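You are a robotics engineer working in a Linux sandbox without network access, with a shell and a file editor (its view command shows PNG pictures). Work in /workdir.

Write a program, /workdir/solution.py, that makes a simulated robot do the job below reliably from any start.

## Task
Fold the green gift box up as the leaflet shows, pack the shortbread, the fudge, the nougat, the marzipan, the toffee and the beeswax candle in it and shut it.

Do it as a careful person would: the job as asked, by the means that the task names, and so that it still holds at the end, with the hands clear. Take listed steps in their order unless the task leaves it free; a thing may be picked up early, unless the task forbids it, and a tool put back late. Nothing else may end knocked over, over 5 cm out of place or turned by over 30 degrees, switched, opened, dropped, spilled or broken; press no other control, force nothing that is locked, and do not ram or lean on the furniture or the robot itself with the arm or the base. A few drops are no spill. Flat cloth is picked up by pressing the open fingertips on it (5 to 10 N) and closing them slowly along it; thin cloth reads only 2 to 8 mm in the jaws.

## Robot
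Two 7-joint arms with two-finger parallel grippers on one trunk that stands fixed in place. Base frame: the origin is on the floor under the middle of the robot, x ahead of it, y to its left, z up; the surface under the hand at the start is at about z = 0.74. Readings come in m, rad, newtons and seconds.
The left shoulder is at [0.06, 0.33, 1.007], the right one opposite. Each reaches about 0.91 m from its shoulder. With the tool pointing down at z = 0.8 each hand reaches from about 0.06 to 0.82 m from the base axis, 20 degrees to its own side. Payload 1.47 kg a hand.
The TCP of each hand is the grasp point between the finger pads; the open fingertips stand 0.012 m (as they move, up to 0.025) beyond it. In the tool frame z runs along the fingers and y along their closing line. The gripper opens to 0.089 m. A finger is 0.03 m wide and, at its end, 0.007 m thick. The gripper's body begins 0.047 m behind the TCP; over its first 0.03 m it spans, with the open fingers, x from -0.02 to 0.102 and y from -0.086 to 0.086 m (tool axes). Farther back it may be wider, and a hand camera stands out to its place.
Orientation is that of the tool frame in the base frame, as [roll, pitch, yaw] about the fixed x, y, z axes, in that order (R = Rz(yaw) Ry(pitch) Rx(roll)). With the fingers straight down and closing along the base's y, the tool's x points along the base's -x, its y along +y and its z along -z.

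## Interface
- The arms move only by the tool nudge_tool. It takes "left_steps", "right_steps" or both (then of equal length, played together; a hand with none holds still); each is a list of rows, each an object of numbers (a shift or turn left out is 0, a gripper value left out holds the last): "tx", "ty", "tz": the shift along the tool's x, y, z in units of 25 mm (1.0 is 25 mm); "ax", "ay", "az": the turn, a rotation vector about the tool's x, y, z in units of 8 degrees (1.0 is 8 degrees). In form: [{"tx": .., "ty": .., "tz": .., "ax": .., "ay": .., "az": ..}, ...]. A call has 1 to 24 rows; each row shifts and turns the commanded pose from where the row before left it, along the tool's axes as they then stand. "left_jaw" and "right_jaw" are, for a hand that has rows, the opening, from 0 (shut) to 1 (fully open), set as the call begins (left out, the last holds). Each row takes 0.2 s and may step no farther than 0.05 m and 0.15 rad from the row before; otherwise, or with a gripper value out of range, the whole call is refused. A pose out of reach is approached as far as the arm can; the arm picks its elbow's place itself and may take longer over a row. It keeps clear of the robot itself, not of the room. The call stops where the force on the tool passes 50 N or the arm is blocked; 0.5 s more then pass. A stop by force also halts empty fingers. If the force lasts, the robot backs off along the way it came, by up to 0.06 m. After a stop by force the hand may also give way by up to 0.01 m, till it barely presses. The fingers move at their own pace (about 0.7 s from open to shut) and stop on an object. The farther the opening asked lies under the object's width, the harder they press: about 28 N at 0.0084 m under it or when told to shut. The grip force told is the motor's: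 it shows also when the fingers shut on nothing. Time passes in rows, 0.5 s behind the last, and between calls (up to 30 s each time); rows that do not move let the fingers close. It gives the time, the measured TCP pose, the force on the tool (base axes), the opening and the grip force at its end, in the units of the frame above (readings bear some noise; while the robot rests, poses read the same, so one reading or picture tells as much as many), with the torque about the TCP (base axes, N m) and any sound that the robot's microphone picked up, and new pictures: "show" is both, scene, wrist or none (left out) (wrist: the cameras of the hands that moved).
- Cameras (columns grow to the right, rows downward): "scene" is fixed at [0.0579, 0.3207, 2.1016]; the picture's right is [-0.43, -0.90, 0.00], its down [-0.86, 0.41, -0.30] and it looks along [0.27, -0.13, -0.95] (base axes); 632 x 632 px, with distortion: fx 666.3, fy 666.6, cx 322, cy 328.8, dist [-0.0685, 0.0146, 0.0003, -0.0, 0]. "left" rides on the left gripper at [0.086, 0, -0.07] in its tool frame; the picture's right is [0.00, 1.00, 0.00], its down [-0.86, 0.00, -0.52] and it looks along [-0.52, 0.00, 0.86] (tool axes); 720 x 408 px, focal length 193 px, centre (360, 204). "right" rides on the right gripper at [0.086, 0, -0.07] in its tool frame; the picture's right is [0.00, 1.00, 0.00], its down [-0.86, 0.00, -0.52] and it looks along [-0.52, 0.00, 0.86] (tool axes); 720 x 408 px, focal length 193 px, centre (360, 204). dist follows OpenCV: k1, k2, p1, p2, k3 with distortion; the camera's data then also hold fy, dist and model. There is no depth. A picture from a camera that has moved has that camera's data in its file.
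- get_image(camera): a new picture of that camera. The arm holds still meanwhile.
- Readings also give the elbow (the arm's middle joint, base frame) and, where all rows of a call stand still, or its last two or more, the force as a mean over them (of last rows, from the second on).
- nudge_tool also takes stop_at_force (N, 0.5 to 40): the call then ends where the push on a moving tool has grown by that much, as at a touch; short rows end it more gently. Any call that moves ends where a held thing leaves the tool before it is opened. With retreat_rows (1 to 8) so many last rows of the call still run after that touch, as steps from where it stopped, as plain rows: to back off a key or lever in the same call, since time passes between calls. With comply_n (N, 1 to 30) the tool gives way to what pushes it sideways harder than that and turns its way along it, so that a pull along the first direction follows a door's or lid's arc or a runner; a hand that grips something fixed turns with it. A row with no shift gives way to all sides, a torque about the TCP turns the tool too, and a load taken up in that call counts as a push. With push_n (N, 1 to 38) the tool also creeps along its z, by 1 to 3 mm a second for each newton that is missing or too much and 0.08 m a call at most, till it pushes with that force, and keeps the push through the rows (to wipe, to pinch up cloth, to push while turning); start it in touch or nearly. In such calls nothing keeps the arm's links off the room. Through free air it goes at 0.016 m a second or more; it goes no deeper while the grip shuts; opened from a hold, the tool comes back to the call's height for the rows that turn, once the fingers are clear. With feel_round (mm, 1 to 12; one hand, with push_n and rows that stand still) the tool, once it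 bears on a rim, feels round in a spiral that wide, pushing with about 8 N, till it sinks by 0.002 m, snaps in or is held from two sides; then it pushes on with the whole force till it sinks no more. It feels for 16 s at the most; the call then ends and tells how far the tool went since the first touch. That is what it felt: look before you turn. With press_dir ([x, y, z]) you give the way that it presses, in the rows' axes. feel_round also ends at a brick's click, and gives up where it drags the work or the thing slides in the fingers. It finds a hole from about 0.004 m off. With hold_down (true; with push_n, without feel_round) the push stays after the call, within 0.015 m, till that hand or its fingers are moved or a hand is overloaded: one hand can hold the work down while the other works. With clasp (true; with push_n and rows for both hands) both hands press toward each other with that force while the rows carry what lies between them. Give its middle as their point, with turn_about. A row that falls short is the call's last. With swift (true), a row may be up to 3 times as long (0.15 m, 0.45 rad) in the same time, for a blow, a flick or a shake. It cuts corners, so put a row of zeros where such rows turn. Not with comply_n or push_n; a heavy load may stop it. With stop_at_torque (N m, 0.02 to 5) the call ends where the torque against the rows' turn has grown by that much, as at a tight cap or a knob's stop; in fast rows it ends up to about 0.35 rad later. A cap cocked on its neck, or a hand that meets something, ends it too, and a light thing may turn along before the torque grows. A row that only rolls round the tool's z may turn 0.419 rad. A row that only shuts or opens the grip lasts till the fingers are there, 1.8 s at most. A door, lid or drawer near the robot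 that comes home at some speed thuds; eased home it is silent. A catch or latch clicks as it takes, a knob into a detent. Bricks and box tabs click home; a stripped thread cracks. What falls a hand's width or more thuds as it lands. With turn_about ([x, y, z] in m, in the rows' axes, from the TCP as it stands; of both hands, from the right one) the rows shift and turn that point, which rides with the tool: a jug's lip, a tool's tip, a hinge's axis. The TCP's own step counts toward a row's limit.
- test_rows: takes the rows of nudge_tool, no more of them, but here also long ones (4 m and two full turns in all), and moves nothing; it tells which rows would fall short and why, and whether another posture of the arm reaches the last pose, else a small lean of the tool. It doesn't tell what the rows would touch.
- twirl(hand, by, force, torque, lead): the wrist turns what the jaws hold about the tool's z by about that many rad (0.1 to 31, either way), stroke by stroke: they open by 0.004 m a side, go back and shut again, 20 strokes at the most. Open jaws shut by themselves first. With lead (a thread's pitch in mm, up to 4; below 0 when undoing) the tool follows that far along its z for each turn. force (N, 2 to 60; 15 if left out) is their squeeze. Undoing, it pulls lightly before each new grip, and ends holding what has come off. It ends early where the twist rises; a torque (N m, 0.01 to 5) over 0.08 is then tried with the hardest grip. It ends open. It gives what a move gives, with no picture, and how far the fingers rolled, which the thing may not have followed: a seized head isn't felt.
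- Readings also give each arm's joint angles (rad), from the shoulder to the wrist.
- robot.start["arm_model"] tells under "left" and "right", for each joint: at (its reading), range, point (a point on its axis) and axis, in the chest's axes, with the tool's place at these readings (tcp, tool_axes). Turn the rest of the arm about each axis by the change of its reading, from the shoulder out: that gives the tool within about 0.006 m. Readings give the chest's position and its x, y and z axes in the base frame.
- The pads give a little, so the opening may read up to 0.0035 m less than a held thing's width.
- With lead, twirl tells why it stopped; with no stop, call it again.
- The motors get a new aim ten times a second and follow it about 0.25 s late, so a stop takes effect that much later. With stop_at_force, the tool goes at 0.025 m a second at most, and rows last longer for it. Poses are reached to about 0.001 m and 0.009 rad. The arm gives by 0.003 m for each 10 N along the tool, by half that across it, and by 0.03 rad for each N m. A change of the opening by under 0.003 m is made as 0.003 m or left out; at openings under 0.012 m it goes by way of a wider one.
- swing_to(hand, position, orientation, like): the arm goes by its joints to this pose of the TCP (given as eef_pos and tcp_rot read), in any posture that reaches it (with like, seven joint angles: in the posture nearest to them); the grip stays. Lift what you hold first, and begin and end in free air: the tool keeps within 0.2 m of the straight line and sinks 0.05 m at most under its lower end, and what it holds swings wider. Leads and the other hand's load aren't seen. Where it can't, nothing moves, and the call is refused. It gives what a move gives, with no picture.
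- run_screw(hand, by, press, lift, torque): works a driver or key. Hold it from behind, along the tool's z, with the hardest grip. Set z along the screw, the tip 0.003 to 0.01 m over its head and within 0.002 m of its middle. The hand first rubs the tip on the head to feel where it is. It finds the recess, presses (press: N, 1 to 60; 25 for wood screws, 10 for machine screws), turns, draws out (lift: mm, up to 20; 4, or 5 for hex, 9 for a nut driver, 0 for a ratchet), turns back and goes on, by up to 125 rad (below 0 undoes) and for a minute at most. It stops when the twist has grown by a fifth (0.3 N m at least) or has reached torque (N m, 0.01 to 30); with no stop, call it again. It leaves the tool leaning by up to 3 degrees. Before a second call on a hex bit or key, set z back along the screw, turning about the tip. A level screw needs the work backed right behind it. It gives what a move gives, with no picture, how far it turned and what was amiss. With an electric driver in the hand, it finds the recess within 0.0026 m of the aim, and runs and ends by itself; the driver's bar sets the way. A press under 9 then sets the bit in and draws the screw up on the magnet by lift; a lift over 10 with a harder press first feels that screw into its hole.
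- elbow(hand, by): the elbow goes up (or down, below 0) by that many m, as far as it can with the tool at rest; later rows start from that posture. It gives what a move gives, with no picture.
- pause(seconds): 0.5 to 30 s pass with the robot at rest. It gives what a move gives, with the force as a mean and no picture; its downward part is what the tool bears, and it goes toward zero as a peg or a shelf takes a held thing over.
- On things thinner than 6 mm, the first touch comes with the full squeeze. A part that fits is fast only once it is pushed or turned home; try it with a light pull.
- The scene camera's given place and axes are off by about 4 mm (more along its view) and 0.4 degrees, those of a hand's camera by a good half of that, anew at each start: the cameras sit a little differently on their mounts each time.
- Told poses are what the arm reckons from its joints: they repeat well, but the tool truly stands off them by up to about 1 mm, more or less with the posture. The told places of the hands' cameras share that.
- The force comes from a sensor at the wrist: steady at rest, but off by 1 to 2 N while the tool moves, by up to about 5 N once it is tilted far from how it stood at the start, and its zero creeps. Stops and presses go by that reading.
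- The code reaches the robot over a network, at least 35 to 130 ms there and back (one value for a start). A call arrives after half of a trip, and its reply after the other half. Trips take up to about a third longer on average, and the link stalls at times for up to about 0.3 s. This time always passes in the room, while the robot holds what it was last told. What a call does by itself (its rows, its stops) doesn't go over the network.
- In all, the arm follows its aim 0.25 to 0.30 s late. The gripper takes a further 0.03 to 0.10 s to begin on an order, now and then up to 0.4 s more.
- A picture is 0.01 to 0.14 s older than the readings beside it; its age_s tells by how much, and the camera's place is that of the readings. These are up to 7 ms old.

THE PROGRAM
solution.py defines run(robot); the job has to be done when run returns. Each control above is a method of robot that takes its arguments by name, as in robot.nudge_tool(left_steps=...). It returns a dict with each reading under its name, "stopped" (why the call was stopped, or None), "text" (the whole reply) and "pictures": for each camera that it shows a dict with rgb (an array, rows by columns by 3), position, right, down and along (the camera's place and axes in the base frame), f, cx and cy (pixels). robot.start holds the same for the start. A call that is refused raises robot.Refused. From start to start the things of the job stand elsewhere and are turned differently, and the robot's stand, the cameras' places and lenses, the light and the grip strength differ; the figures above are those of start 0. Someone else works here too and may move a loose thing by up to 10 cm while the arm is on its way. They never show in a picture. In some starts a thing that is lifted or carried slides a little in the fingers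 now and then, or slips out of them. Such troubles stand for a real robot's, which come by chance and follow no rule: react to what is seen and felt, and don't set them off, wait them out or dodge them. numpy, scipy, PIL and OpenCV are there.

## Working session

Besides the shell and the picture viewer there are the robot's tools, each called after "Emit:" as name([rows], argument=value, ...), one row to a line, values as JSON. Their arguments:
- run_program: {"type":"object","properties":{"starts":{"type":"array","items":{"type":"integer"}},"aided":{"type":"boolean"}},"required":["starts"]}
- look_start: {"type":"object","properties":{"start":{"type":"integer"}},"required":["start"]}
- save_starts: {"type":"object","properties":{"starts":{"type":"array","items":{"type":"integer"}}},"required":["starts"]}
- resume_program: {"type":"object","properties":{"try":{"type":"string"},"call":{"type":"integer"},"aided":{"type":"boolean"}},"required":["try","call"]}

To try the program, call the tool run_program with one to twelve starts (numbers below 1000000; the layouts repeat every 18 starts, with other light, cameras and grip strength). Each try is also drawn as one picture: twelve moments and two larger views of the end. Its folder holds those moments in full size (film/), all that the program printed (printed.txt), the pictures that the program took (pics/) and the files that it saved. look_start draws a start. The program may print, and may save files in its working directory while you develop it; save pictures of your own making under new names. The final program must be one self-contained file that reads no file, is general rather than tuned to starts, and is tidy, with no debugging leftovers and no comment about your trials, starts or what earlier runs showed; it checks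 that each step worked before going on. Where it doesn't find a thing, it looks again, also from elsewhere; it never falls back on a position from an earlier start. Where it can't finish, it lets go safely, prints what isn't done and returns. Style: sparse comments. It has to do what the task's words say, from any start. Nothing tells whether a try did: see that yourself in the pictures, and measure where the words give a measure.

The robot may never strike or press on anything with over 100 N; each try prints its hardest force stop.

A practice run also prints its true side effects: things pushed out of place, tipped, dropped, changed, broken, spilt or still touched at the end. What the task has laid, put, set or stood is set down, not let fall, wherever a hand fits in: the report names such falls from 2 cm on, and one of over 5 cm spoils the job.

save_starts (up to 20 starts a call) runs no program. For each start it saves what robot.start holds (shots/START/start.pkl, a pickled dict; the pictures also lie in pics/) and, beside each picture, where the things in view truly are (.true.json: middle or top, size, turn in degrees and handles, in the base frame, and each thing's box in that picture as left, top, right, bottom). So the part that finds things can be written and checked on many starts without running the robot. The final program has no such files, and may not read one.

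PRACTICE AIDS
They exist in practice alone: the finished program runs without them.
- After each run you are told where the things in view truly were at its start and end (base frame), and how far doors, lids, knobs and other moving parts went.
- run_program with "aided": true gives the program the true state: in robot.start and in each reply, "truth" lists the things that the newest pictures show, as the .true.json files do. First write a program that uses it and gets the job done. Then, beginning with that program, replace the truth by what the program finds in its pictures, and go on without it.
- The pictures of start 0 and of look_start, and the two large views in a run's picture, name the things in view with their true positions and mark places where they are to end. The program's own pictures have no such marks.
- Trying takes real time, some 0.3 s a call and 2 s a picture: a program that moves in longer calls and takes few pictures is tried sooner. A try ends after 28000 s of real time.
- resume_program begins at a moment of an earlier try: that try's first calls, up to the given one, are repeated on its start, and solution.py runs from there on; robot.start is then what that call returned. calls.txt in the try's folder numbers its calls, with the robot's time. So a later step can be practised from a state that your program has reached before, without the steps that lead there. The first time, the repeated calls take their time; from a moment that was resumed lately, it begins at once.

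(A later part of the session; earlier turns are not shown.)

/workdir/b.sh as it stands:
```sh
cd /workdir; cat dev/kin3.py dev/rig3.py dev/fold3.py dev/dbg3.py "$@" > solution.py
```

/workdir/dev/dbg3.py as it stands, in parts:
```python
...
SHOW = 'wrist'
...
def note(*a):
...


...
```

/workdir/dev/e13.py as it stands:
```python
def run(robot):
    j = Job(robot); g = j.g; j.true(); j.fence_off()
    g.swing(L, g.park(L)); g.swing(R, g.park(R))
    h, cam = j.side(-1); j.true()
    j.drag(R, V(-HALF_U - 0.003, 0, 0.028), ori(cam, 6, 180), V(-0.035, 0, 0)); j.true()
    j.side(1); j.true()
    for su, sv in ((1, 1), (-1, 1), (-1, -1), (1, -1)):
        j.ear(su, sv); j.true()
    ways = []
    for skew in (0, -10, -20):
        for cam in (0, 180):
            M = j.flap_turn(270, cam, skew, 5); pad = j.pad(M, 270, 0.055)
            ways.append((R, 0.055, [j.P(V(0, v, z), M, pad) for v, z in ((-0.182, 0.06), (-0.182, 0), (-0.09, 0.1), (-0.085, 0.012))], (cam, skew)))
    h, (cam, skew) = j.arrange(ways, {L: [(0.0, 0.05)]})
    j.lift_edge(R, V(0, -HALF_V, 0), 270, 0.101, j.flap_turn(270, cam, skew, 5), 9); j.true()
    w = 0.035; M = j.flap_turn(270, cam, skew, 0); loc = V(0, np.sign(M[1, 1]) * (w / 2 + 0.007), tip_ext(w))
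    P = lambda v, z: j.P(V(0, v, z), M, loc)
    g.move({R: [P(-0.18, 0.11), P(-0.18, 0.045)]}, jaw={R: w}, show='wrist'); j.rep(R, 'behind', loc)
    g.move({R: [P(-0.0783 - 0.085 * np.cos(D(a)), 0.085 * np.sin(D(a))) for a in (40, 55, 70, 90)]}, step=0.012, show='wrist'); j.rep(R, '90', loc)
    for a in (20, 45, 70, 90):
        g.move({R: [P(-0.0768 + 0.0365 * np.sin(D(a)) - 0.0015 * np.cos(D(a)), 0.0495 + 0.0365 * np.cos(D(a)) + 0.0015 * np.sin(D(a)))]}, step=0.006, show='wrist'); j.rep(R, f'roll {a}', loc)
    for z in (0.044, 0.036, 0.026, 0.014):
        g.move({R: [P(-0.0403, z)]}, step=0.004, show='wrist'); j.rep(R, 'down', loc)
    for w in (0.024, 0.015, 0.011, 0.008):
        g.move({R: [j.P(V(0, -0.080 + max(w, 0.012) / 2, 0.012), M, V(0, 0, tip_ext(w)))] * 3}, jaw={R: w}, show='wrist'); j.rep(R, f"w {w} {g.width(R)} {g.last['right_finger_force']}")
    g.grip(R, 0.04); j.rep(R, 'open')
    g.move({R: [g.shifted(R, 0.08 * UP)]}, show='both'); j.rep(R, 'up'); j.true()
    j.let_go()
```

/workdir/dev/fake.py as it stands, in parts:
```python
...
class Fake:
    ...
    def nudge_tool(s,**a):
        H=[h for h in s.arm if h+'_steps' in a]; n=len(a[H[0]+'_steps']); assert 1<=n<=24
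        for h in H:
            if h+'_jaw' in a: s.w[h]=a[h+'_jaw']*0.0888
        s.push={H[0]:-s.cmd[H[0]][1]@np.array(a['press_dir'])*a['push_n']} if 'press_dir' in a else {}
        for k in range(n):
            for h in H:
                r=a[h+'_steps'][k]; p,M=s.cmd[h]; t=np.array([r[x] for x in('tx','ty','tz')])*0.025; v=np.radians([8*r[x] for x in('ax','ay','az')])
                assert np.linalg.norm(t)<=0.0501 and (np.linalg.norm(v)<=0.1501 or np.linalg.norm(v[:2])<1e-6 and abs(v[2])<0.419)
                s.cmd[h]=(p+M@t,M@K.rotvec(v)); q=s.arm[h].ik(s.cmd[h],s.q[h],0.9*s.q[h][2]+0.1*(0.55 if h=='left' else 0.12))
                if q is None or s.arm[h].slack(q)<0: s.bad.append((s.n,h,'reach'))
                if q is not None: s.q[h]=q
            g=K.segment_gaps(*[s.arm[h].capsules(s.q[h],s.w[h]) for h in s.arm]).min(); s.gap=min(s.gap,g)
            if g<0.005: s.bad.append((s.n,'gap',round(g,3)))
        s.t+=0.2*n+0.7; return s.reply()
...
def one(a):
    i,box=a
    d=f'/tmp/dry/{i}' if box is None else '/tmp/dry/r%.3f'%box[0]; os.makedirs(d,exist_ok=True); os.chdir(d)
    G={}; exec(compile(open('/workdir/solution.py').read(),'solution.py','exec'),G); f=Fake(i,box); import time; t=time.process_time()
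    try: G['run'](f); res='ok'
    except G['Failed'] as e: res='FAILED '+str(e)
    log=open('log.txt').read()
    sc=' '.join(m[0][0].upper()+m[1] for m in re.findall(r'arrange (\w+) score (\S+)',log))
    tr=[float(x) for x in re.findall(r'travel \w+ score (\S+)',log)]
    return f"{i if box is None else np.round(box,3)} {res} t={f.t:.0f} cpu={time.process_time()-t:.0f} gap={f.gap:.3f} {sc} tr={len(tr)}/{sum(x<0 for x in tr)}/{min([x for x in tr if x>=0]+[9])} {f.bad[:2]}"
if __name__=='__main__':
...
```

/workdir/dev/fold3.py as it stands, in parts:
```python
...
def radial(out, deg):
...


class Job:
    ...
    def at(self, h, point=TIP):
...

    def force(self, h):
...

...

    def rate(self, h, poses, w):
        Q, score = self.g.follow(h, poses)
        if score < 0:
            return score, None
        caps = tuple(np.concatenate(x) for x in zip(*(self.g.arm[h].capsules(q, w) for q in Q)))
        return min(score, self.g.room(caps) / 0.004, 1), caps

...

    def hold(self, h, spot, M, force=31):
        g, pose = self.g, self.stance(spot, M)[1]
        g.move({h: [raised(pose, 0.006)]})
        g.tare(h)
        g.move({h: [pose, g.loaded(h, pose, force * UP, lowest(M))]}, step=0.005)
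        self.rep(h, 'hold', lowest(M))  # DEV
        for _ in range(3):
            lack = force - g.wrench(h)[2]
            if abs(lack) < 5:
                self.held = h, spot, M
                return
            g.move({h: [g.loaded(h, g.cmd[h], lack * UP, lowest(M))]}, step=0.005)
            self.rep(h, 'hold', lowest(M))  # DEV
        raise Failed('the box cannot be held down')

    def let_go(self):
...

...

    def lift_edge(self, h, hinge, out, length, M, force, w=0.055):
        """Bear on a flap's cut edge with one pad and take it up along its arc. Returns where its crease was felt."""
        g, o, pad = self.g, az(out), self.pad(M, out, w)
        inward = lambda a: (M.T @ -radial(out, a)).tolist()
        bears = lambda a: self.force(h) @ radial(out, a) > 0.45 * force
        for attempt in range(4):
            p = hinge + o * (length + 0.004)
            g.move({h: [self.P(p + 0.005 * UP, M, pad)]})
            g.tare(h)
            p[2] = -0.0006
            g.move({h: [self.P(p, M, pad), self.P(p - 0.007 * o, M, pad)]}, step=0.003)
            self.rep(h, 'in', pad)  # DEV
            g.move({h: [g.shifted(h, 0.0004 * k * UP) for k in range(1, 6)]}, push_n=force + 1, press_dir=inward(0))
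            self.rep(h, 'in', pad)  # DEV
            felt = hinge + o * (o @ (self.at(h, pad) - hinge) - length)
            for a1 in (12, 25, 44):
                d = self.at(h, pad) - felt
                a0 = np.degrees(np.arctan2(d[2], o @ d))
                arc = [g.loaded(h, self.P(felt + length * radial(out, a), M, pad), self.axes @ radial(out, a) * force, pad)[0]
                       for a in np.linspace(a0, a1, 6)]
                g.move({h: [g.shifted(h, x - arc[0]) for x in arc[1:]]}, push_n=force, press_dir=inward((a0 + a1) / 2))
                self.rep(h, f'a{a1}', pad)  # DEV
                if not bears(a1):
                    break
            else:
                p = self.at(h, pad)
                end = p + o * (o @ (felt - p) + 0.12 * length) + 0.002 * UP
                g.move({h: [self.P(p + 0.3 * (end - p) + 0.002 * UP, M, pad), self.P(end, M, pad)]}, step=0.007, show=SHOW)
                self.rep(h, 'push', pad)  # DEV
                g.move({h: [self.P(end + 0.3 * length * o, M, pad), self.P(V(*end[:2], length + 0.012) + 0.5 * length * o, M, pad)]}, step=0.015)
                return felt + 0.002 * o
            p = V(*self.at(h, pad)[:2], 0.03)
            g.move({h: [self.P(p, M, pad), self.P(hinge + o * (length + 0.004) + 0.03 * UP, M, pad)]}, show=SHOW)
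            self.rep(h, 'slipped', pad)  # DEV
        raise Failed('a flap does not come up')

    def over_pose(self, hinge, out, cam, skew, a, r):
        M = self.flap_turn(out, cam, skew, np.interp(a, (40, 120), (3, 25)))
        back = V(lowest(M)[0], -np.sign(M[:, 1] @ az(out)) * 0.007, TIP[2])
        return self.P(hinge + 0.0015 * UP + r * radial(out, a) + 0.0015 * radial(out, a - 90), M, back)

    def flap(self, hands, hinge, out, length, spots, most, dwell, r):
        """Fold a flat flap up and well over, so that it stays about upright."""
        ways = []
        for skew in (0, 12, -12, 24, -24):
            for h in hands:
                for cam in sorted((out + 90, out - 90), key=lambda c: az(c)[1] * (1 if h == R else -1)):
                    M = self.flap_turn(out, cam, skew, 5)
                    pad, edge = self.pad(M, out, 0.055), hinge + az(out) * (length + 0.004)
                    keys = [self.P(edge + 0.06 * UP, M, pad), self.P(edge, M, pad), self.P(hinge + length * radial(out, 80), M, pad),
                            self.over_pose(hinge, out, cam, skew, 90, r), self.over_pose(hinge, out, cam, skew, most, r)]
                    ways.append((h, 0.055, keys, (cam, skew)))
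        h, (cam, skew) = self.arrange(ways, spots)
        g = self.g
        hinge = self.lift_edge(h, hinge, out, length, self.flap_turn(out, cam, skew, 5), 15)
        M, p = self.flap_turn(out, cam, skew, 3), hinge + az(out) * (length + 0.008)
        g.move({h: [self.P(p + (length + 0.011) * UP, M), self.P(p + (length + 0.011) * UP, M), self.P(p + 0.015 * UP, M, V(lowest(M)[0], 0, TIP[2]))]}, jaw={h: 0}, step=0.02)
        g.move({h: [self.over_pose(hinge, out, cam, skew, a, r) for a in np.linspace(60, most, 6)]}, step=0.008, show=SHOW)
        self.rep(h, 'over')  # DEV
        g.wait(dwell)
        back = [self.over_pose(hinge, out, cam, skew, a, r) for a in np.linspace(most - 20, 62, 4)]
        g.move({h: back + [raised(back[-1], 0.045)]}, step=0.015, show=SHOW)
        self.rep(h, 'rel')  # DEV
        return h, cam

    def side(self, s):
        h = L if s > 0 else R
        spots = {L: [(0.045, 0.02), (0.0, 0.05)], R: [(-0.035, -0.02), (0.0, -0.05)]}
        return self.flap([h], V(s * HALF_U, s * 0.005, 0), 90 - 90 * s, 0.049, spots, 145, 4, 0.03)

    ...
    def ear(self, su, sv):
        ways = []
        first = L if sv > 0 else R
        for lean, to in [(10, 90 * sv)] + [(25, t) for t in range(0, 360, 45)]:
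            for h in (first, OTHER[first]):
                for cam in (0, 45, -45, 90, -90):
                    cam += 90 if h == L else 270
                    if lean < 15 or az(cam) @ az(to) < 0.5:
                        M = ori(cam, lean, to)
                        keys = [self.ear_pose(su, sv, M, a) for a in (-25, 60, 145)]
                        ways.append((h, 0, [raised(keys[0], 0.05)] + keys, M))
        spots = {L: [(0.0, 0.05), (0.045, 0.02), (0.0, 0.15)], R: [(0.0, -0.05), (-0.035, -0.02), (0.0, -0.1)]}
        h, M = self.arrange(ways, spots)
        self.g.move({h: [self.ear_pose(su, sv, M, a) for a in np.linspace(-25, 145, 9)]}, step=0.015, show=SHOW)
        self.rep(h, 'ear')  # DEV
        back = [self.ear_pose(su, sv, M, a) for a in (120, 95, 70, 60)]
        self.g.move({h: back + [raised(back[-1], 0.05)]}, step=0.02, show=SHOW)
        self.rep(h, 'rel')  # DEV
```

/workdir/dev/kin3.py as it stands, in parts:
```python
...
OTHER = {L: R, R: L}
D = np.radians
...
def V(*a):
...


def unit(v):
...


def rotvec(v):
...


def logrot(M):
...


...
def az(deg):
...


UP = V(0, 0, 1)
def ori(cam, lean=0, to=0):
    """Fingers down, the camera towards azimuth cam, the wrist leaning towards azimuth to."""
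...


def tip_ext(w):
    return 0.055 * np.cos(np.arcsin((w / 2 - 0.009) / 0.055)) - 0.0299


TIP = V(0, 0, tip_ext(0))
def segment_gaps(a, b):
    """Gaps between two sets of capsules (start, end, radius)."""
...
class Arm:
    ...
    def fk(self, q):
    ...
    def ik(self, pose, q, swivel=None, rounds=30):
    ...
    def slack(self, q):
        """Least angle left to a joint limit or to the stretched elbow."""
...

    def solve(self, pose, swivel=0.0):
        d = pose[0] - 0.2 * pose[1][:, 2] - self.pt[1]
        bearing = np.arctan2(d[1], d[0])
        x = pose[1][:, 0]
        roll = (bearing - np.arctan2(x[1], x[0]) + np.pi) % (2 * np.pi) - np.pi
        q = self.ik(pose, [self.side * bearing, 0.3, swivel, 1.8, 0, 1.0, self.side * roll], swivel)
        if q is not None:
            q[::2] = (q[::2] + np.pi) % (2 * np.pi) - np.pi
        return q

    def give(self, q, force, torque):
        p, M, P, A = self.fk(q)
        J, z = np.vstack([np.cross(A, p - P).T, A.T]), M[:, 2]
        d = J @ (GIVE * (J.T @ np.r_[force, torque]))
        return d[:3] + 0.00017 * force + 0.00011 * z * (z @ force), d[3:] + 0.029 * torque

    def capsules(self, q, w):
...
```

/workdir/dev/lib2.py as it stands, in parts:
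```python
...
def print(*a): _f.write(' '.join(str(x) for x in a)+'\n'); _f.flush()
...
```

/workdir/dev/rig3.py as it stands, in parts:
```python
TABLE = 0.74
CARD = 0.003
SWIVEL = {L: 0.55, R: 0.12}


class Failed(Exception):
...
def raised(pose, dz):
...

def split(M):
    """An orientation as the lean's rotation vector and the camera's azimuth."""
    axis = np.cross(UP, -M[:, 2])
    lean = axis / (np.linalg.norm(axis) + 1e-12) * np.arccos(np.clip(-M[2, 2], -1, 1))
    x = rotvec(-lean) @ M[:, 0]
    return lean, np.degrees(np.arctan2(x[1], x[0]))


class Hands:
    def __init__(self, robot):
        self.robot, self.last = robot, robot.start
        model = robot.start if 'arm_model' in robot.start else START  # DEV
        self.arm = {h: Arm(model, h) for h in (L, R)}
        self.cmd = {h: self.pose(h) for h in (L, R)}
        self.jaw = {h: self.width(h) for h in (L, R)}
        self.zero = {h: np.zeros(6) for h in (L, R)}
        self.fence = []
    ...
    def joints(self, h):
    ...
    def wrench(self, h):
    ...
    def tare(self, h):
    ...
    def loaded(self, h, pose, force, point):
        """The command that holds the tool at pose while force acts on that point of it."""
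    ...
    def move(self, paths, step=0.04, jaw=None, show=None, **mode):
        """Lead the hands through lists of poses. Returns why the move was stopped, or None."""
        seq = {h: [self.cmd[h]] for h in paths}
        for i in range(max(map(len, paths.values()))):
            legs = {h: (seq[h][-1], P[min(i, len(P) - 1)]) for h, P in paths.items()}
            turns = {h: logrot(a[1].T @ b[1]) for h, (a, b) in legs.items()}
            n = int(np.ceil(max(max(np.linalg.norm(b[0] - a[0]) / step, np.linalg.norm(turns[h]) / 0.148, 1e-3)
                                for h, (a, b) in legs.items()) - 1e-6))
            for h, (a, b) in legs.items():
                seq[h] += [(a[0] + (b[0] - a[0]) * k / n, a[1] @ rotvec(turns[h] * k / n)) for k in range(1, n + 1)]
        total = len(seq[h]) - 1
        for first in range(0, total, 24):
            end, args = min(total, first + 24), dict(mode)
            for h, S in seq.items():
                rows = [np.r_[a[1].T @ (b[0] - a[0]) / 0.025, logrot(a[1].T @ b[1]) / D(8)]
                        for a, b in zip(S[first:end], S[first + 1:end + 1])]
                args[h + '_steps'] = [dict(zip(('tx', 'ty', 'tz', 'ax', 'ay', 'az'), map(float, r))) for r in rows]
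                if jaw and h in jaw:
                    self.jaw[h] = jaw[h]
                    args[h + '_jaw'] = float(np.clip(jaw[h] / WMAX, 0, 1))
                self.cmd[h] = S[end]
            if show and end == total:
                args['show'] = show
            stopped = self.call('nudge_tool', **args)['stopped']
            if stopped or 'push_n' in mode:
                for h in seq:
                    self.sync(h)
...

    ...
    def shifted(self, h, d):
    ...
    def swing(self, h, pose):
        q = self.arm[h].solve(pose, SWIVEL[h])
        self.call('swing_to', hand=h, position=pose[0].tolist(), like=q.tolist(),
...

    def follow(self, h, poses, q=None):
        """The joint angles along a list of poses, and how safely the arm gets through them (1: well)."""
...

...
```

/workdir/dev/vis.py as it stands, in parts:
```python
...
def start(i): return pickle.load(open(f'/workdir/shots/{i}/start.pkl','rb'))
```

```bash
cd /workdir; cut -c1-250 runs/019_start7/log.txt; tail -n 12 runs/019_start3/log.txt | cut -c1-190; tail -n 32 runs/019_start5/log.txt | cut -c1-190
```

```text
arrange right score 0.95 way 5 hold (0.045, 0.02) 90.0 [-20.  14.   0.]
travel left score 4.33 via 0
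travel right score 1.00 via 0
#6 hold t=18.5 l p=[44.5 20.1  0.9] F=[ 1.4 -0.1 24.3]  
#7 hold t=19.3 l p=[44.5 20.1  0.8] F=[ 0.8 -0.8 32.3]  
#9 in t=22.0 r p=[-144.1   -5.2   -0.7] F=[-2.7 -0.7  0.7]  
#10 in t=23.7 r p=[-142.6   -5.2    0. ] F=[-14.2   0.    0.2]  ls=1
#11 a12 t=25.3 r p=[-139.9   -5.8    8. ] F=[-13.2  -0.1  -0.2]  ls=11
#12 a25 t=27.0 r p=[-136.2   -6.    17.6] F=[-15.4  -0.3   1.8]  ls=23
#13 a44 t=28.7 r p=[-126.9   -5.9   32.6] F=[-14.1  -0.2   7.7]  ls=44
   GAP -0.003
#14 push t=30.9 r p=[-105.6   -5.4   45.9] F=[-10.6  -9.8  20.9]  ls=71
   | right hand out of reach, approached as far as the arm can: row 2 (row 2: the arm would meet the other arm; short by 0.004 m and 0.0 rad)
   GAP 0.010
   stopped: stopped in row 12 (right hand): the force on the tool passed its limit at 60 N (the readings are from after the stop); the commanded pose is now the m
#17 over t=36.9 r p=[-106.5   22.9   31.1] F=[-2.1  1.3  1.7]  ls=30
#19 rel t=43.8 r p=[-116.9    8.5   73.9] F=[-0.5  0.3  0.5]  ls=29
box moved [50.  -0.3  0. ] -3.0 0 [0.404, 0.164, 0.741]
travel right score -0.61 via 1
travel left score -4.52 via 1
#17 over t=38.8 r p=[-81.8  -4.9  15.3] F=[-12.3  -4.8   8.8]  ls=138 lfe=-5 lbe=-5
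#19 rel t=45.4 r p=[-115.2   -5.3   66.9] F=[-0.6  0.2  0. ]  ls=80 lfe=-1 lbe=-1
box moved [2.1 0.8 0. ] 6.0 0 [0.423, 0.121, 0.741]
travel right score 1.02 via 0
#24 pinch t=51.7 r p=[-100.6   -0.    27.4] F=[0.1 0.5 0.3]  ls=84 lbe=-1 lfe=-1
box moved [-0.2 -0.3  0. ] 6.0 0 [0.388, 0.117, 0.742]
arrange left score 0.96 way 0 hold (0.0, -0.05) -90.0 [33. -0.  0.]
travel right score 1.03 via 0
travel left score -0.42 via 1
travel left score -0.42 via 1
travel right score 2.35 via 0
travel left score -0.42 via 1
#17 over t=36.5 r p=[-78.7  -4.7  19.6] F=[-7.1 -1.4  3.2]  ls=136 lfe=-2 lbe=-2
   GAP 0.008
#19 rel t=43.1 r p=[-116.9   -4.7   71.2] F=[-0.3  0.1 -0.5]  ls=78 lfe=-1 lbe=-1
box moved [2.7 0.8 0. ] 29.0 0 [0.583, 0.222, 0.741]
travel right score 0.83 via 0
#23 pinch t=48.4 r p=[-98.3   0.1  28. ] F=[0.3 0.2 0.2]  ls=84 lbe=-1 lfe=-1
box moved [ 1.4 -0.8  0. ] 29.0 0 [0.554, 0.205, 0.742]
arrange left score 0.96 way 0 hold (0.0, -0.05) -90.0 [33. -0.  0.]
travel right score 2.28 via 0
travel left score 1.60 via 0
#30 hold t=59.4 r p=[  1.2 -49.9   1.8] F=[ 0.   0.2 30.1]  ls=78 lfe=-1
#32 in t=62.1 l p=[144.5   5.2   0.8] F=[ 4.1 -1.1 -0.3]  ls=78 lfe=-1
#33 in t=63.7 l p=[140.8   6.9   5.1] F=[12.4 -0.5  0.5]  rs=6 ls=78 lfe=-1
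#34 a12 t=65.3 l p=[138.    8.2   9.5] F=[14.4 -0.3 -0.6]  rs=11 ls=78 lfe=-1
#35 a25 t=67.5 l p=[134.3   8.2  20.2] F=[14.7 -0.5  1.9]  rs=24 ls=78 lfe=-1
#36 a44 t=69.1 l p=[125.1   8.3  33.4] F=[12.6 -0.4  6.6]  rs=44 ls=78 lfe=-1
#37 push t=71.5 l p=[98.3  7.3 34.8] F=[0.1 0.  0. ]  rs=20 ls=78 lfe=-1
#40 over t=77.8 l p=[77.1  4.  16.3] F=[-0.1 -0.5  0.2]  rs=18 ls=78 lfe=-1
#42 rel t=84.3 l p=[117.1   4.7  71.1] F=[-0.3 -0.1  0. ]  rs=18 ls=78 lfe=-1
box moved [-4.5  0.2  0. ] 30.0 0 [0.55, 0.203, 0.741]
arrange left score 1.15 way 0 hold (0.0, -0.05) -90.0 [33. -0.  0.]
travel left score 0.49 via 1
#44 ear t=90.5 l p=[63.7 51.6 25.6] F=[ 0.   0.  -0.6]  rs=18 ls=78 lfe=-1
#45 rel t=92.5 l p=[ 74.5 106.   75.4] F=[ 0.  -0.1 -0.2]  ls=78 lfe=-1
box moved [0. 0. 0.] 30.0 0 [0.55, 0.203, 0.741]
arrange left score 1.15 way 0 hold (0.0, -0.05) -90.0 [33. -0.  0.]
travel left score -5.60 via 1
travel right score 3.16 via 0
travel left score -5.61 via 1
travel left score -5.61 via 1
travel right score 3.40 via 0
travel left score -5.60 via 1
```

```bash
cd /workdir && python - <<'E'
import sys; sys.path.insert(0,'dev')
from kin3 import *
from vis import *
np.set_printoptions(precision=2,suppress=True,linewidth=200)
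for i in (5,3):
    s=start(i); A={h:Arm(s,h) for h in (L,R)}
    H=pickle.load(open(f'runs/019_start{i}/hist.pkl','rb'))
    for h in (L,R):
        prev=None
        for k,(c,a,hs,o) in enumerate(H):
            q=np.array(o[h+'_joint angles'])
            if prev is not None and np.abs(q-prev).max()<0.12: continue
            p,M,P,X=A[h].fk(q); n=unit(P[5]-P[1]); e=P[3]-P[1]; e-=n*(e@n); up=unit(UP-n*n[2]); sw=np.degrees(np.arctan2(np.cross(up,e)@n,up@e))
            if prev is not None:
                qq=prev
                p0,M0,_,_=A[h].fk(prev)
                for t in np.linspace(0,1,15)[1:]:
                    if qq is not None: qq=A[h].ik((p0+t*(p-p0),rotvec(t*logrot(M@M0.T))@M0),qq)
            print(i,h[0],k+1,q,'swivel %.0f'%sw,'minnorm j3',None if prev is None or qq is None else round(qq[2],2))
            prev=q
E
```

```text
5 l 1 [-1.39 -0.71  0.59  2.51  0.39  1.28 -0.26] swivel 29 minnorm j3 None
5 l 3 [-2.37 -0.78  2.12  1.74  1.12  1.34  1.44] swivel 37 minnorm j3 2.19
5 l 28 [-2.34 -0.98  2.07  1.47  0.9   1.31  1.68] swivel 47 minnorm j3 2.05
5 l 34 [-2.29 -1.04  2.09  1.57  0.98  1.19  1.65] swivel 48 minnorm j3 2.11
5 l 37 [-2.17 -0.95  2.03  1.7   0.95  1.21  1.65] swivel 47 minnorm j3 2.04
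5 l 39 [-2.42 -1.1   2.12  1.38  0.97  1.25  1.66] swivel 50 minnorm j3 2.11
5 l 40 [-2.57 -1.12  2.21  1.2   0.94  1.64  1.71] swivel 46 minnorm j3 2.23
5 l 42 [-2.4  -1.    2.08  1.38  0.9   1.43  1.69] swivel 48 minnorm j3 2.07
5 l 43 [-2.31 -0.79  1.99  1.84  1.02  1.11  1.36] swivel 41 minnorm j3 1.98
5 l 44 [-2.08 -0.78  2.01  2.05  1.12  0.95  1.4 ] swivel 39 minnorm j3 2.02
5 l 45 [-2.05 -0.67  1.86  2.1   1.    1.02  1.35] swivel 37 minnorm j3 1.86
5 r 1 [ 2.09 -0.78 -1.48  1.79 -0.78  1.48 -2.4 ] swivel 52 minnorm j3 None
5 r 2 [ 0.27 -0.76  0.13  2.63  0.09  1.27  0.51] swivel -8 minnorm j3 -0.81
5 r 4 [ 0.57  0.7   0.39  1.53 -0.36  0.89  2.15] swivel 14 minnorm j3 0.41
5 r 10 [ 0.6   0.84  0.35  1.48 -0.38  0.83  2.15] swivel 15 minnorm j3 0.36
5 r 14 [ 0.63  0.92  0.34  1.22 -0.36  0.98  2.08] swivel 15 minnorm j3 0.35
5 r 15 [ 0.61  0.79  0.35  1.38 -0.34  0.95  2.11] swivel 14 minnorm j3 0.36
5 r 16 [ 0.6   0.71  0.34  1.65 -0.34  0.79  2.16] swivel 13 minnorm j3 0.36
5 r 17 [ 0.73  0.72  0.13  1.72 -0.65  0.36  2.44] swivel 5 minnorm j3 0.11
5 r 19 [ 0.59  0.65  0.35  1.6  -0.37  0.81  2.16] swivel 12 minnorm j3 0.36
5 r 21 [ 0.62  0.76  0.35  1.4  -0.34  0.94  2.12] swivel 14 minnorm j3 0.35
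5 r 24 [ 0.6   0.72  0.35  1.61 -0.38  0.78  2.19] swivel 13 minnorm j3 0.34
5 r 27 [0.3  1.1  0.6  0.99 0.05 1.09 1.62] swivel 30 minnorm j3 0.66
5 r 48 [-0.18 -0.85  0.48  2.61  0.36  1.34  0.23] swivel -31 minnorm j3 0.48
3 l 1 [-1.39 -0.71  0.59  2.51  0.39  1.28 -0.25] swivel 30 minnorm j3 None
3 l 3 [-1.68 -0.72  1.78  2.15  1.13  1.37  1.19] swivel 41 minnorm j3 1.8
3 l 5 [-1.84 -0.7   2.02  2.16  1.16  1.22  1.15] swivel 35 minnorm j3 1.92
3 l 20 [-1.8  -0.51  1.98  2.17  0.98  1.19  1.27] swivel 27 minnorm j3 1.89
3 r 1 [ 1.55 -0.72 -1.    2.19 -0.6   1.43 -2.36] swivel 45 minnorm j3 None
3 r 2 [ 0.27 -0.76  0.13  2.63  0.09  1.26  0.51] swivel -8 minnorm j3 -0.81
3 r 4 [ 0.93  0.26  0.17  2.18 -0.19  0.67 -0.44] swivel 2 minnorm j3 0.41
3 r 8 [ 0.98  0.38  0.1   2.19 -0.22  0.53 -0.41] swivel 2 minnorm j3 0.14
3 r 14 [ 0.88  0.37  0.13  2.06 -0.16  0.68 -0.56] swivel 3 minnorm j3 0.12
3 r 16 [ 1.01  0.34  0.11  2.24 -0.16  0.55 -0.42] swivel 2 minnorm j3 0.15
3 r 17 [ 1.27  0.38 -0.2   2.23 -0.79  0.4   0.13] swivel -4 minnorm j3 -0.23
3 r 19 [ 1.02  0.23  0.07  2.2  -0.26  0.63 -0.38] swivel 1 minnorm j3 0.04
3 r 23 [ 0.98  0.37  0.08  2.13 -0.2   0.6  -0.46] swivel 2 minnorm j3 0.08
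3 r 27 [ 1.    0.23  0.12  2.19 -0.18  0.68 -0.42] swivel 2 minnorm j3 0.11
3 r 28 [ 0.85  0.21 -0.08  2.27  1.05  0.53  1.35] swivel -1 minnorm j3 1.31
3 r 30 [ 0.69 -0.77 -0.21  2.62 -0.15  1.28  0.76] swivel 13 minnorm j3 -0.2
```

```bash
cd /workdir && python - <<'E'
s=open('dev/kin3.py').read()
a=s.index("    def solve"); b=s.index("    def give")
s=s[:a]+'''    def solve(self, pose, q=None):
        """Joint angles for a pose: with the elbow up, or else as reached from q."""
        d = pose[0] - 0.2 * pose[1][:, 2] - self.pt[1]
        if q is None:
            bearing = np.arctan2(d[1], d[0])
            q = self.ik(pose, [self.side * bearing, 0.3, 0, 1.8, 0, 1.0, self.side * (bearing - D(split(pose[1])[1]))], 0)
        else:
            q = self.ik(pose, q + self.side * np.eye(7)[6] * D(split(self.fk(q)[1])[1] - split(pose[1])[1]))
        if q is not None:
            q[6] = (q[6] + np.pi) % (2 * np.pi) - np.pi
        return q

'''+s[b:]
r=open('dev/rig3.py').read()
a=r.index("def split"); b=r.index("class Hands")
s=s.replace("def tip_ext",r[a:b]+"def tip_ext"); r=r[:a]+r[b:]
open('dev/kin3.py','w').write(s)
r=r.replace("SWIVEL = {L: 0.55, R: 0.12}\n","").replace("solve(pose, SWIVEL[h])","solve(pose)")
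r=r.replace("""        total = len(seq[h]) - 1
""","""        total = len(seq[h]) - 1
        for h, S in seq.items():
            Q, _ = self.follow(h, S, self.joints(h))
            if Q and self.gap(h, Q, (jaw or {}).get(h, self.jaw[h]), self.state()) < min(0.002, self.gap(h, Q[:1], self.jaw[h], self.state()) - 0.002):
                raise Failed('the arms would meet')
""")
r=r.replace("""['stopped']
""","""['stopped']
            stopped = stopped or ('out of reach' if 'out of reach' in self.last['text'] else None)
""")
a=r.index("    def follow")
r=r[:a]+'''    def state(self):
        return {h: (self.joints(h), self.cmd[h], self.jaw[h]) for h in (L, R)}

    def follow(self, h, poses, q):
        """The joint angles along a list of poses, and how safely the arm gets through them (1: well)."""
        arm, Q = self.arm[h], []
        for pose in poses:
            q = arm.ik(pose, q)
            if q is None:
                return None, -9
            Q.append(q)
        return Q, min(min(arm.slack(q) / 0.12, (abs(q[5]) - 0.05) / 0.2) for q in Q)

    def body(self, h, Q, w):
        return tuple(np.concatenate(x) for x in zip(*(self.arm[h].capsules(q, w) for q in Q)))

    def gap(self, h, Q, w, state):
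        q, _, wide = state[OTHER[h]]
        return segment_gaps(self.body(h, Q, w), self.body(OTHER[h], [q], wide)).min()

    def room(self, body):
        """How far the arm stays in front of the stands at the back of the table."""
        P, r = np.vstack(body[:2]), np.tile(body[2], 2)
        high = P[:, 2] - TABLE
        gap = 1.0
        for edge, normal, lo, hi in self.fence:
            along = (P - edge) @ np.cross(UP, normal)
            before = (0.36 * high - (P - edge) @ normal) * 0.94
            beside = np.maximum(np.maximum(lo - along, along - hi), high - 0.27)
            gap = min(gap, (np.maximum(before, beside) - r).min())
        return gap

    def rate(self, h, poses, w, state, beat=0):
        """How safe a path is (1: well clear of everything), and the state after it."""
        Q, score = self.follow(h, poses, state[h][0])
        if score <= beat:
            return score, None
        score = min(score, 1, self.gap(h, Q, w, state) / 0.022, self.room(self.body(h, Q, w)) / 0.004)
        return score, {**state, h: (Q[-1], poses[-1], w)}

    def legs(self, start, goal, floor):
        """The straight ways between two poses, turning either way round, with the fingertips above floor."""
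        (la, ca), (lb, cb) = split(start[1]), split(goal[1])
        a, b = (np.maximum(p + M @ TIP, V(-9, -9, TABLE + floor)) for p, M in (start, goal))
        short = (cb - ca + 180) % 360 - 180
        for turn in (short, short - np.copysign(360, short)):
            n = int(np.ceil(max(np.linalg.norm(b - a) / 0.04, np.hypot(D(turn), np.linalg.norm(lb - la)) / 0.142, 1)))
            turns = [(t, rotvec(la + t * (lb - la)) @ ori(ca + t * turn)) for t in np.linspace(0, 1, n + 1)]
            yield [(a + t * (b - a) - M @ TIP, M) for t, M in turns]

    def park(self, h):
        return V(0.36, 0.53 if h == L else -0.25, 0.93), ori(70 if h == L else -40)

    def route(self, h, goal, w, floor, state):
        """The best free way to a pose: its score, its poses and the state after it."""
        start = state[h][1]
        mid = (start[0] + goal[0]) / 2
        away = V(-0.04, 0.08 if h == L else -0.08, 0.03)
        vias = [(mid + d, M) for d in (away, 2 * away, V(0.06, away[1], 0.06)) for M in (goal[1], start[1])]
        best = 0, None, None
        for via in [None] + vias + [self.park(h)]:
            if via is None:
                ways = self.legs(start, goal, floor)
            else:
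                ways = (a + b for a in self.legs(start, via, floor) for b in self.legs(via, goal, floor))
            for way in ways:
                score, after = self.rate(h, way + [goal], w, state, best[0])
                if score > best[0]:
                    best = score, way + [goal], after
                if best[0] >= 0.7:
                    return best
        return best

    def plan(self, goals, floor):
        """Free ways for a list of (hand, pose, jaw), in either order; a hand may first make way."""
        first = goals[0][0]
        aside = lambda h: [(h, self.park(h), self.jaw[h])]
        orders = [goals, goals[::-1], aside(OTHER[first]) + goals] if len(goals) > 1 else [goals]
        if len(goals) == 1 and self.wrench(OTHER[first])[2] < 10:
            orders.append(aside(OTHER[first]) + goals)
        best = 0, None, None
        for order in orders:
            state, total, moves = self.state(), 1, []
            for h, goal, w in order:
                score, way, state = self.route(h, goal, w, floor, state)
                total = min(total, score)
                moves.append((h, way, w))
                if total <= best[0]:
                    break
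            if total > best[0]:
                best = total, moves, state
            if best[0] >= 0.7:
                break
        return best

    def travel(self, moves, show=None):
        for h, way, w in moves:
            if self.move({h: way}, step=0.045, jaw={h: w}, show=show):
                raise Failed(f'the {h} hand was stopped on its way')
            (p, M), goal = self.pose(h), way[-1]
            if np.linalg.norm(p - goal[0]) > 0.002 or np.linalg.norm(logrot(M @ goal[1].T)) > 0.015:
                note('resync', np.round((p - goal[0]) * 1000, 1), np.round(logrot(M @ goal[1].T), 3))  # DEV
                self.cmd[h] = p, M
                self.move({h: [goal]}, show=show)
            self.tare(h)

    def reach(self, h, goal, w, floor=0.085, show=None):
        _, moves, _ = self.plan([(h, goal, w)], floor)
        if not moves:
            raise Failed(f'no free way for the {h} hand')
        self.travel(moves, show)
'''
open('dev/rig3.py','w').write(r)

s=open('dev/fold3.py').read()
a=s.index("    def rate"); b=s.index("    def hold")
s=s[:a]+'''    def glance(self, h, poses, w):
        """A quick rating of some poses by themselves, and the room that the arm takes up in them."""
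        g = self.g
        q = g.arm[h].solve(poses[0], g.joints(h))
        Q, score = (None, -9) if q is None else g.follow(h, poses, q)
        if score <= 0:
            return score, None
        body = g.body(h, Q, w)
        return min(score, g.room(body) / 0.004, 1), body

    def arrange(self, ways, spots, floor=0.085):
        """Choose among ways (hand, jaw, key poses, detail, cost), go there and hold the box down with the other hand."""
        g, stances, pairs = self.g, {}, []
        for h in {OTHER[way[0]] for way in ways}:
            options = [(s, 0.15 + 0.002 * i) for i, s in enumerate(self.stances(h, spots[h]))]
            if self.held and self.held[0] == h and self.held[1] in spots[h]:
                options.append((self.held[1:], 0))
            stances[h] = [(s, cost) + self.glance(h, self.stance(*s)[1:], 0) for s, cost in options]
        for way in ways:
            score, body = self.glance(way[0], way[2], way[1])
            for s, cost, steady, other in stances[OTHER[way[0]]]:
                if min(score, steady) > 0:
                    pairs.append((min(score, steady, segment_gaps(body, other).min() / 0.025) - cost - way[4], cost, way, s))
        best = -9, None
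        for hope, cost, way, s in sorted(pairs, key=lambda x: -x[0])[:25]:
            if hope < best[0] + 0.1:
                break
            h, w, keys = way[:3]
            stance = self.stance(*s)
            goals = [(h, keys[0], w)] if cost == 0 else [(OTHER[h], stance[0], 0), (h, keys[0], w)]
            score, moves, state = g.plan(goals, floor, self.held if cost else None)
            for hand, poses, jaw in [(OTHER[h], stance, 0)] * (cost > 0) + [(h, keys, w)]:
                if score > 0:
                    more, state = g.rate(hand, poses, jaw, state)
                    score = min(score, more)
            if score > 0.15 and score - cost - way[4] > best[0]:
                best = score - cost - way[4], way, s, cost, moves, score
        if best[1] is None:
            raise Failed('the arms cannot reach this fold')
        _, way, (spot, M), cost, moves, score = best
        note(f'arrange {way[0]} score {score:.2f} cost {way[4]:.2f} {cost:.2f} moves {len(moves)} hold {spot} {np.round(split(M)[1])} {np.round(np.degrees(split(M)[0]))}')  # DEV
        if cost:
            self.let_go()
        g.travel(moves)
        if cost:
            self.hold(OTHER[way[0]], spot, M)
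        return way[0], way[3]

'''+s[b:]
a=s.index("    def lift_edge"); b=s.index("    def over_pose")
s=s[:a]+'''    def lift_edge(self, h, hinge, out, length, M, force, w=0.055):
        """Bear on a flap's cut edge with one pad and take it up along its arc. Returns where its crease was felt."""
        g, o, rest = self.g, az(out), 0
        inward = lambda a: (M.T @ -radial(out, a)).tolist()
        for attempt in range(4):
            tip = self.pad(M, out, w)
            pad = tip - V(0, 0, length * np.sin(D(rest)))
            p = hinge + o * (length * np.cos(D(rest)) + 0.004)
            g.move({h: [self.P(hinge + o * (length + 0.004) + 0.005 * UP, M, tip)]})
            g.tare(h)
            p[2] = -0.0006
            g.move({h: [self.P(p, M, tip), self.P(p - 0.007 * o, M, tip)]}, step=0.003)
            self.rep(h, 'in', pad)  # DEV
            g.move({h: [g.shifted(h, 0.0004 * k * UP) for k in range(1, 6)]}, push_n=force + 1, press_dir=inward(rest))
            self.rep(h, 'in', pad)  # DEV
            if not rest:
                hinge = hinge + o * (o @ (self.at(h, pad) - hinge) - length + 0.002)
            for a1 in (12, 25, 46, 70):
                d = self.at(h, pad) - hinge
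                a0 = np.degrees(np.arctan2(d[2], o @ d))
                if a1 < a0 + 5:
                    continue
                arc = [g.loaded(h, self.P(hinge + length * radial(out, a), M, pad), self.axes @ radial(out, a) * force, pad)[0]
                       for a in np.linspace(a0, a1, 6)]
                g.move({h: [g.shifted(h, x - arc[0]) for x in arc[1:]]}, push_n=force, press_dir=inward((a0 + a1) / 2))
                self.rep(h, f'a{a1}', pad)  # DEV
                if self.force(h) @ radial(out, a1) < 0.2 * force:
                    break
                a0 = a1
            p = self.at(h, tip)
            clear = V(*p[:2], length + 0.012)
            g.move({h: [self.P(p, M, tip), self.P(clear + 0.01 * o, M, tip), self.P(hinge + o * (length + 0.004) + clear[2] * UP, M, tip)]}, step=0.015, show=SHOW)
            self.rep(h, 'off', pad)  # DEV
            if a0 == 70:
                return hinge
            rest = max(rest, 3, 0.6 * (a0 - 8))
        raise Failed('a flap does not come up')

'''+s[b:]
s=s.replace("""self.P(hinge + length * radial(out, 80), M, pad),
""","""self.P(hinge + length * radial(out, 80), M, pad),
""").replace("ways.append((h, 0.055, keys, (cam, skew)))","ways.append((h, 0.055, keys, (cam, skew), abs(skew) / 60 + 0.02 * (az(cam)[1] > 0) * (h == R) + 0.02 * (az(cam)[1] < 0) * (h == L)))")
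s=s.replace("for cam in sorted((out + 90, out - 90), key=lambda c: az(c)[1] * (1 if h == R else -1)):","for cam in (out + 90, out - 90):")
s=s.replace("""                for cam in (0, 45, -45, 90, -90):
                    cam += 90 if h == L else 270""","""                for turn in (0, 45, -45, 90, -90):
                    cam = turn + (90 if h == L else 270)""").replace("+ keys, M))","+ keys, M, lean / 200 + abs(turn) / 1000))")
s=s.replace("[self.P(p + (length + 0.011) * UP, M), self.P(p + (length + 0.011) * UP, M), self.P(p + 0.015 * UP","[self.P(p + (length + 0.011) * UP, M)] * 2 + [self.P(p + 0.012 * UP").replace("spots, 145, 4","spots, 143, 4")
open('dev/fold3.py','w').write(s)
r=open('dev/rig3.py').read()
r=r.replace("def plan(self, goals, floor):","def plan(self, goals, floor, lifting=None):").replace("""        best = 0, None, None
        for order in orders:
            state, total, moves = self.state(), 1, []""","""        best, now = (0, None, None), self.state()
        if lifting:
            h = lifting[0]
            pose = raised(self.pose(h), 0.06)
            now[h] = self.arm[h].ik(pose, now[h][0]), pose, 0
        for order in orders:
            state, total, moves = now, 1, []""")
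open('dev/rig3.py','w').write(r)
s=open('dev/e13.py').read()
s=s.replace("(cam, skew)))","(cam, skew), abs(skew) / 60))").replace("g.swing(L, g.park(L)); g.swing(R, g.park(R))","g.swing(L, (j.centre + V(0, 0.1, 0.22), ori(90))); g.swing(R, (V(0.48, -0.12, 0.92), ori(300)))")
open('dev/e13.py','w').write(s)
s=open('dev/fake.py').read()
s=s.replace(",0.9*s.q[h][2]+0.1*(0.55 if h=='left' else 0.12)","").replace("""tr={len(tr)}/{sum(x<0 for x in tr)}/{min([x for x in tr if x>=0]+[9])} ""","")
s=s.replace("m[0][0].upper()+m[1] for m in re.findall(r'arrange (\\w+) score (\\S+)',log)","m[0][0].upper()+m[1][:3]+'/'+m[2][2:]+'*'*(int(m[3])-1) for m in re.findall(r'arrange (\\w+) score (\\S+) cost (\\S+) \\S+ moves (\\d)',log)")
open('dev/fake.py','w').write(s)
E
sh b.sh dev/e13.py && export OMP_NUM_THREADS=1 && python dev/fake.py
```

```text
0 ok t=170 cpu=4 gap=0.028 R1.0/02* L1.0/00* L1.0/05 L1.0/05 R1.0/05* R1.0/05 R0.9/00 []
1 ok t=170 cpu=4 gap=0.030 R1.0/02* L1.0/00* L1.0/05 L1.0/05 R1.0/05* R1.0/05 R1.0/00 []
2 ok t=182 cpu=12 gap=0.030 R1.0/02* L1.0/00* L1.0/05 L0.9/12* R1.0/05* R1.0/05 R1.0/00 []
3 ok t=173 cpu=6 gap=0.023 R1.0/02* L1.0/00* L1.0/05 L1.0/12 R1.0/05* R1.0/05 R1.0/00 []
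4 ok t=174 cpu=4 gap=0.016 R1.0/02* L1.0/00* L1.0/05 L1.0/12 R1.0/10* R1.0/05 R0.9/00 []
5 ok t=179 cpu=4 gap=0.024 R1.0/00* L1.0/00* L1.0/05 L1.0/05 R1.0/05* L1.0/17* R1.0/00* []
6 ok t=164 cpu=4 gap=0.032 R1.0/00* L1.0/00* L1.0/05 L1.0/12 R1.0/05* R1.0/05 R1.0/00 []
7 ok t=176 cpu=10 gap=0.029 R1.0/02* L1.0/00* L1.0/05 L1.0/12 R1.0/05* R1.0/05 R1.0/00 []
8 ok t=173 cpu=5 gap=0.032 R1.0/02* L1.0/00* L1.0/05 L1.0/12 R1.0/05* R1.0/05 R1.0/00 []
9 ok t=164 cpu=4 gap=0.030 R1.0/00* L1.0/00* L1.0/05 L1.0/05 R1.0/05* R1.0/12 R1.0/00 []
10 ok t=194 cpu=72 gap=0.021 R1.0/02* L0.5/00* L0.5/05* L1.0/12* R1.0/05* R1.0/05 R1.0/00 []
11 ok t=178 cpu=4 gap=0.024 R0.8/00* L1.0/00* L1.0/05 L1.0/05 R1.0/05* L1.0/17* R1.0/00* []
12 ok t=173 cpu=4 gap=0.020 R1.0/02* L1.0/00* L1.0/05 L1.0/05 R1.0/10* R1.0/05 R0.9/00 []
13 ok t=165 cpu=4 gap=0.032 R1.0/20* L1.0/00* L1.0/05 L1.0/12 R0.9/05* R0.9/12 R1.0/00 []
14 ok t=173 cpu=4 gap=0.028 R1.0/02* L1.0/00* L1.0/05 L1.0/05 R1.0/10* R1.0/05 R0.9/00 []
15 ok t=179 cpu=6 gap=0.027 R1.0/02* L0.9/00* L1.0/05 L1.0/10 R0.9/10* R1.0/05 R0.9/00 []
16 ok t=170 cpu=4 gap=0.023 R1.0/02* L1.0/00* L1.0/05 L1.0/05 R1.0/05* R0.9/10 R0.9/00 []
17 ok t=175 cpu=4 gap=0.023 R1.0/02* L1.0/00* L1.0/05 L1.0/12 R1.0/10* R1.0/05 R1.0/00 []
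```

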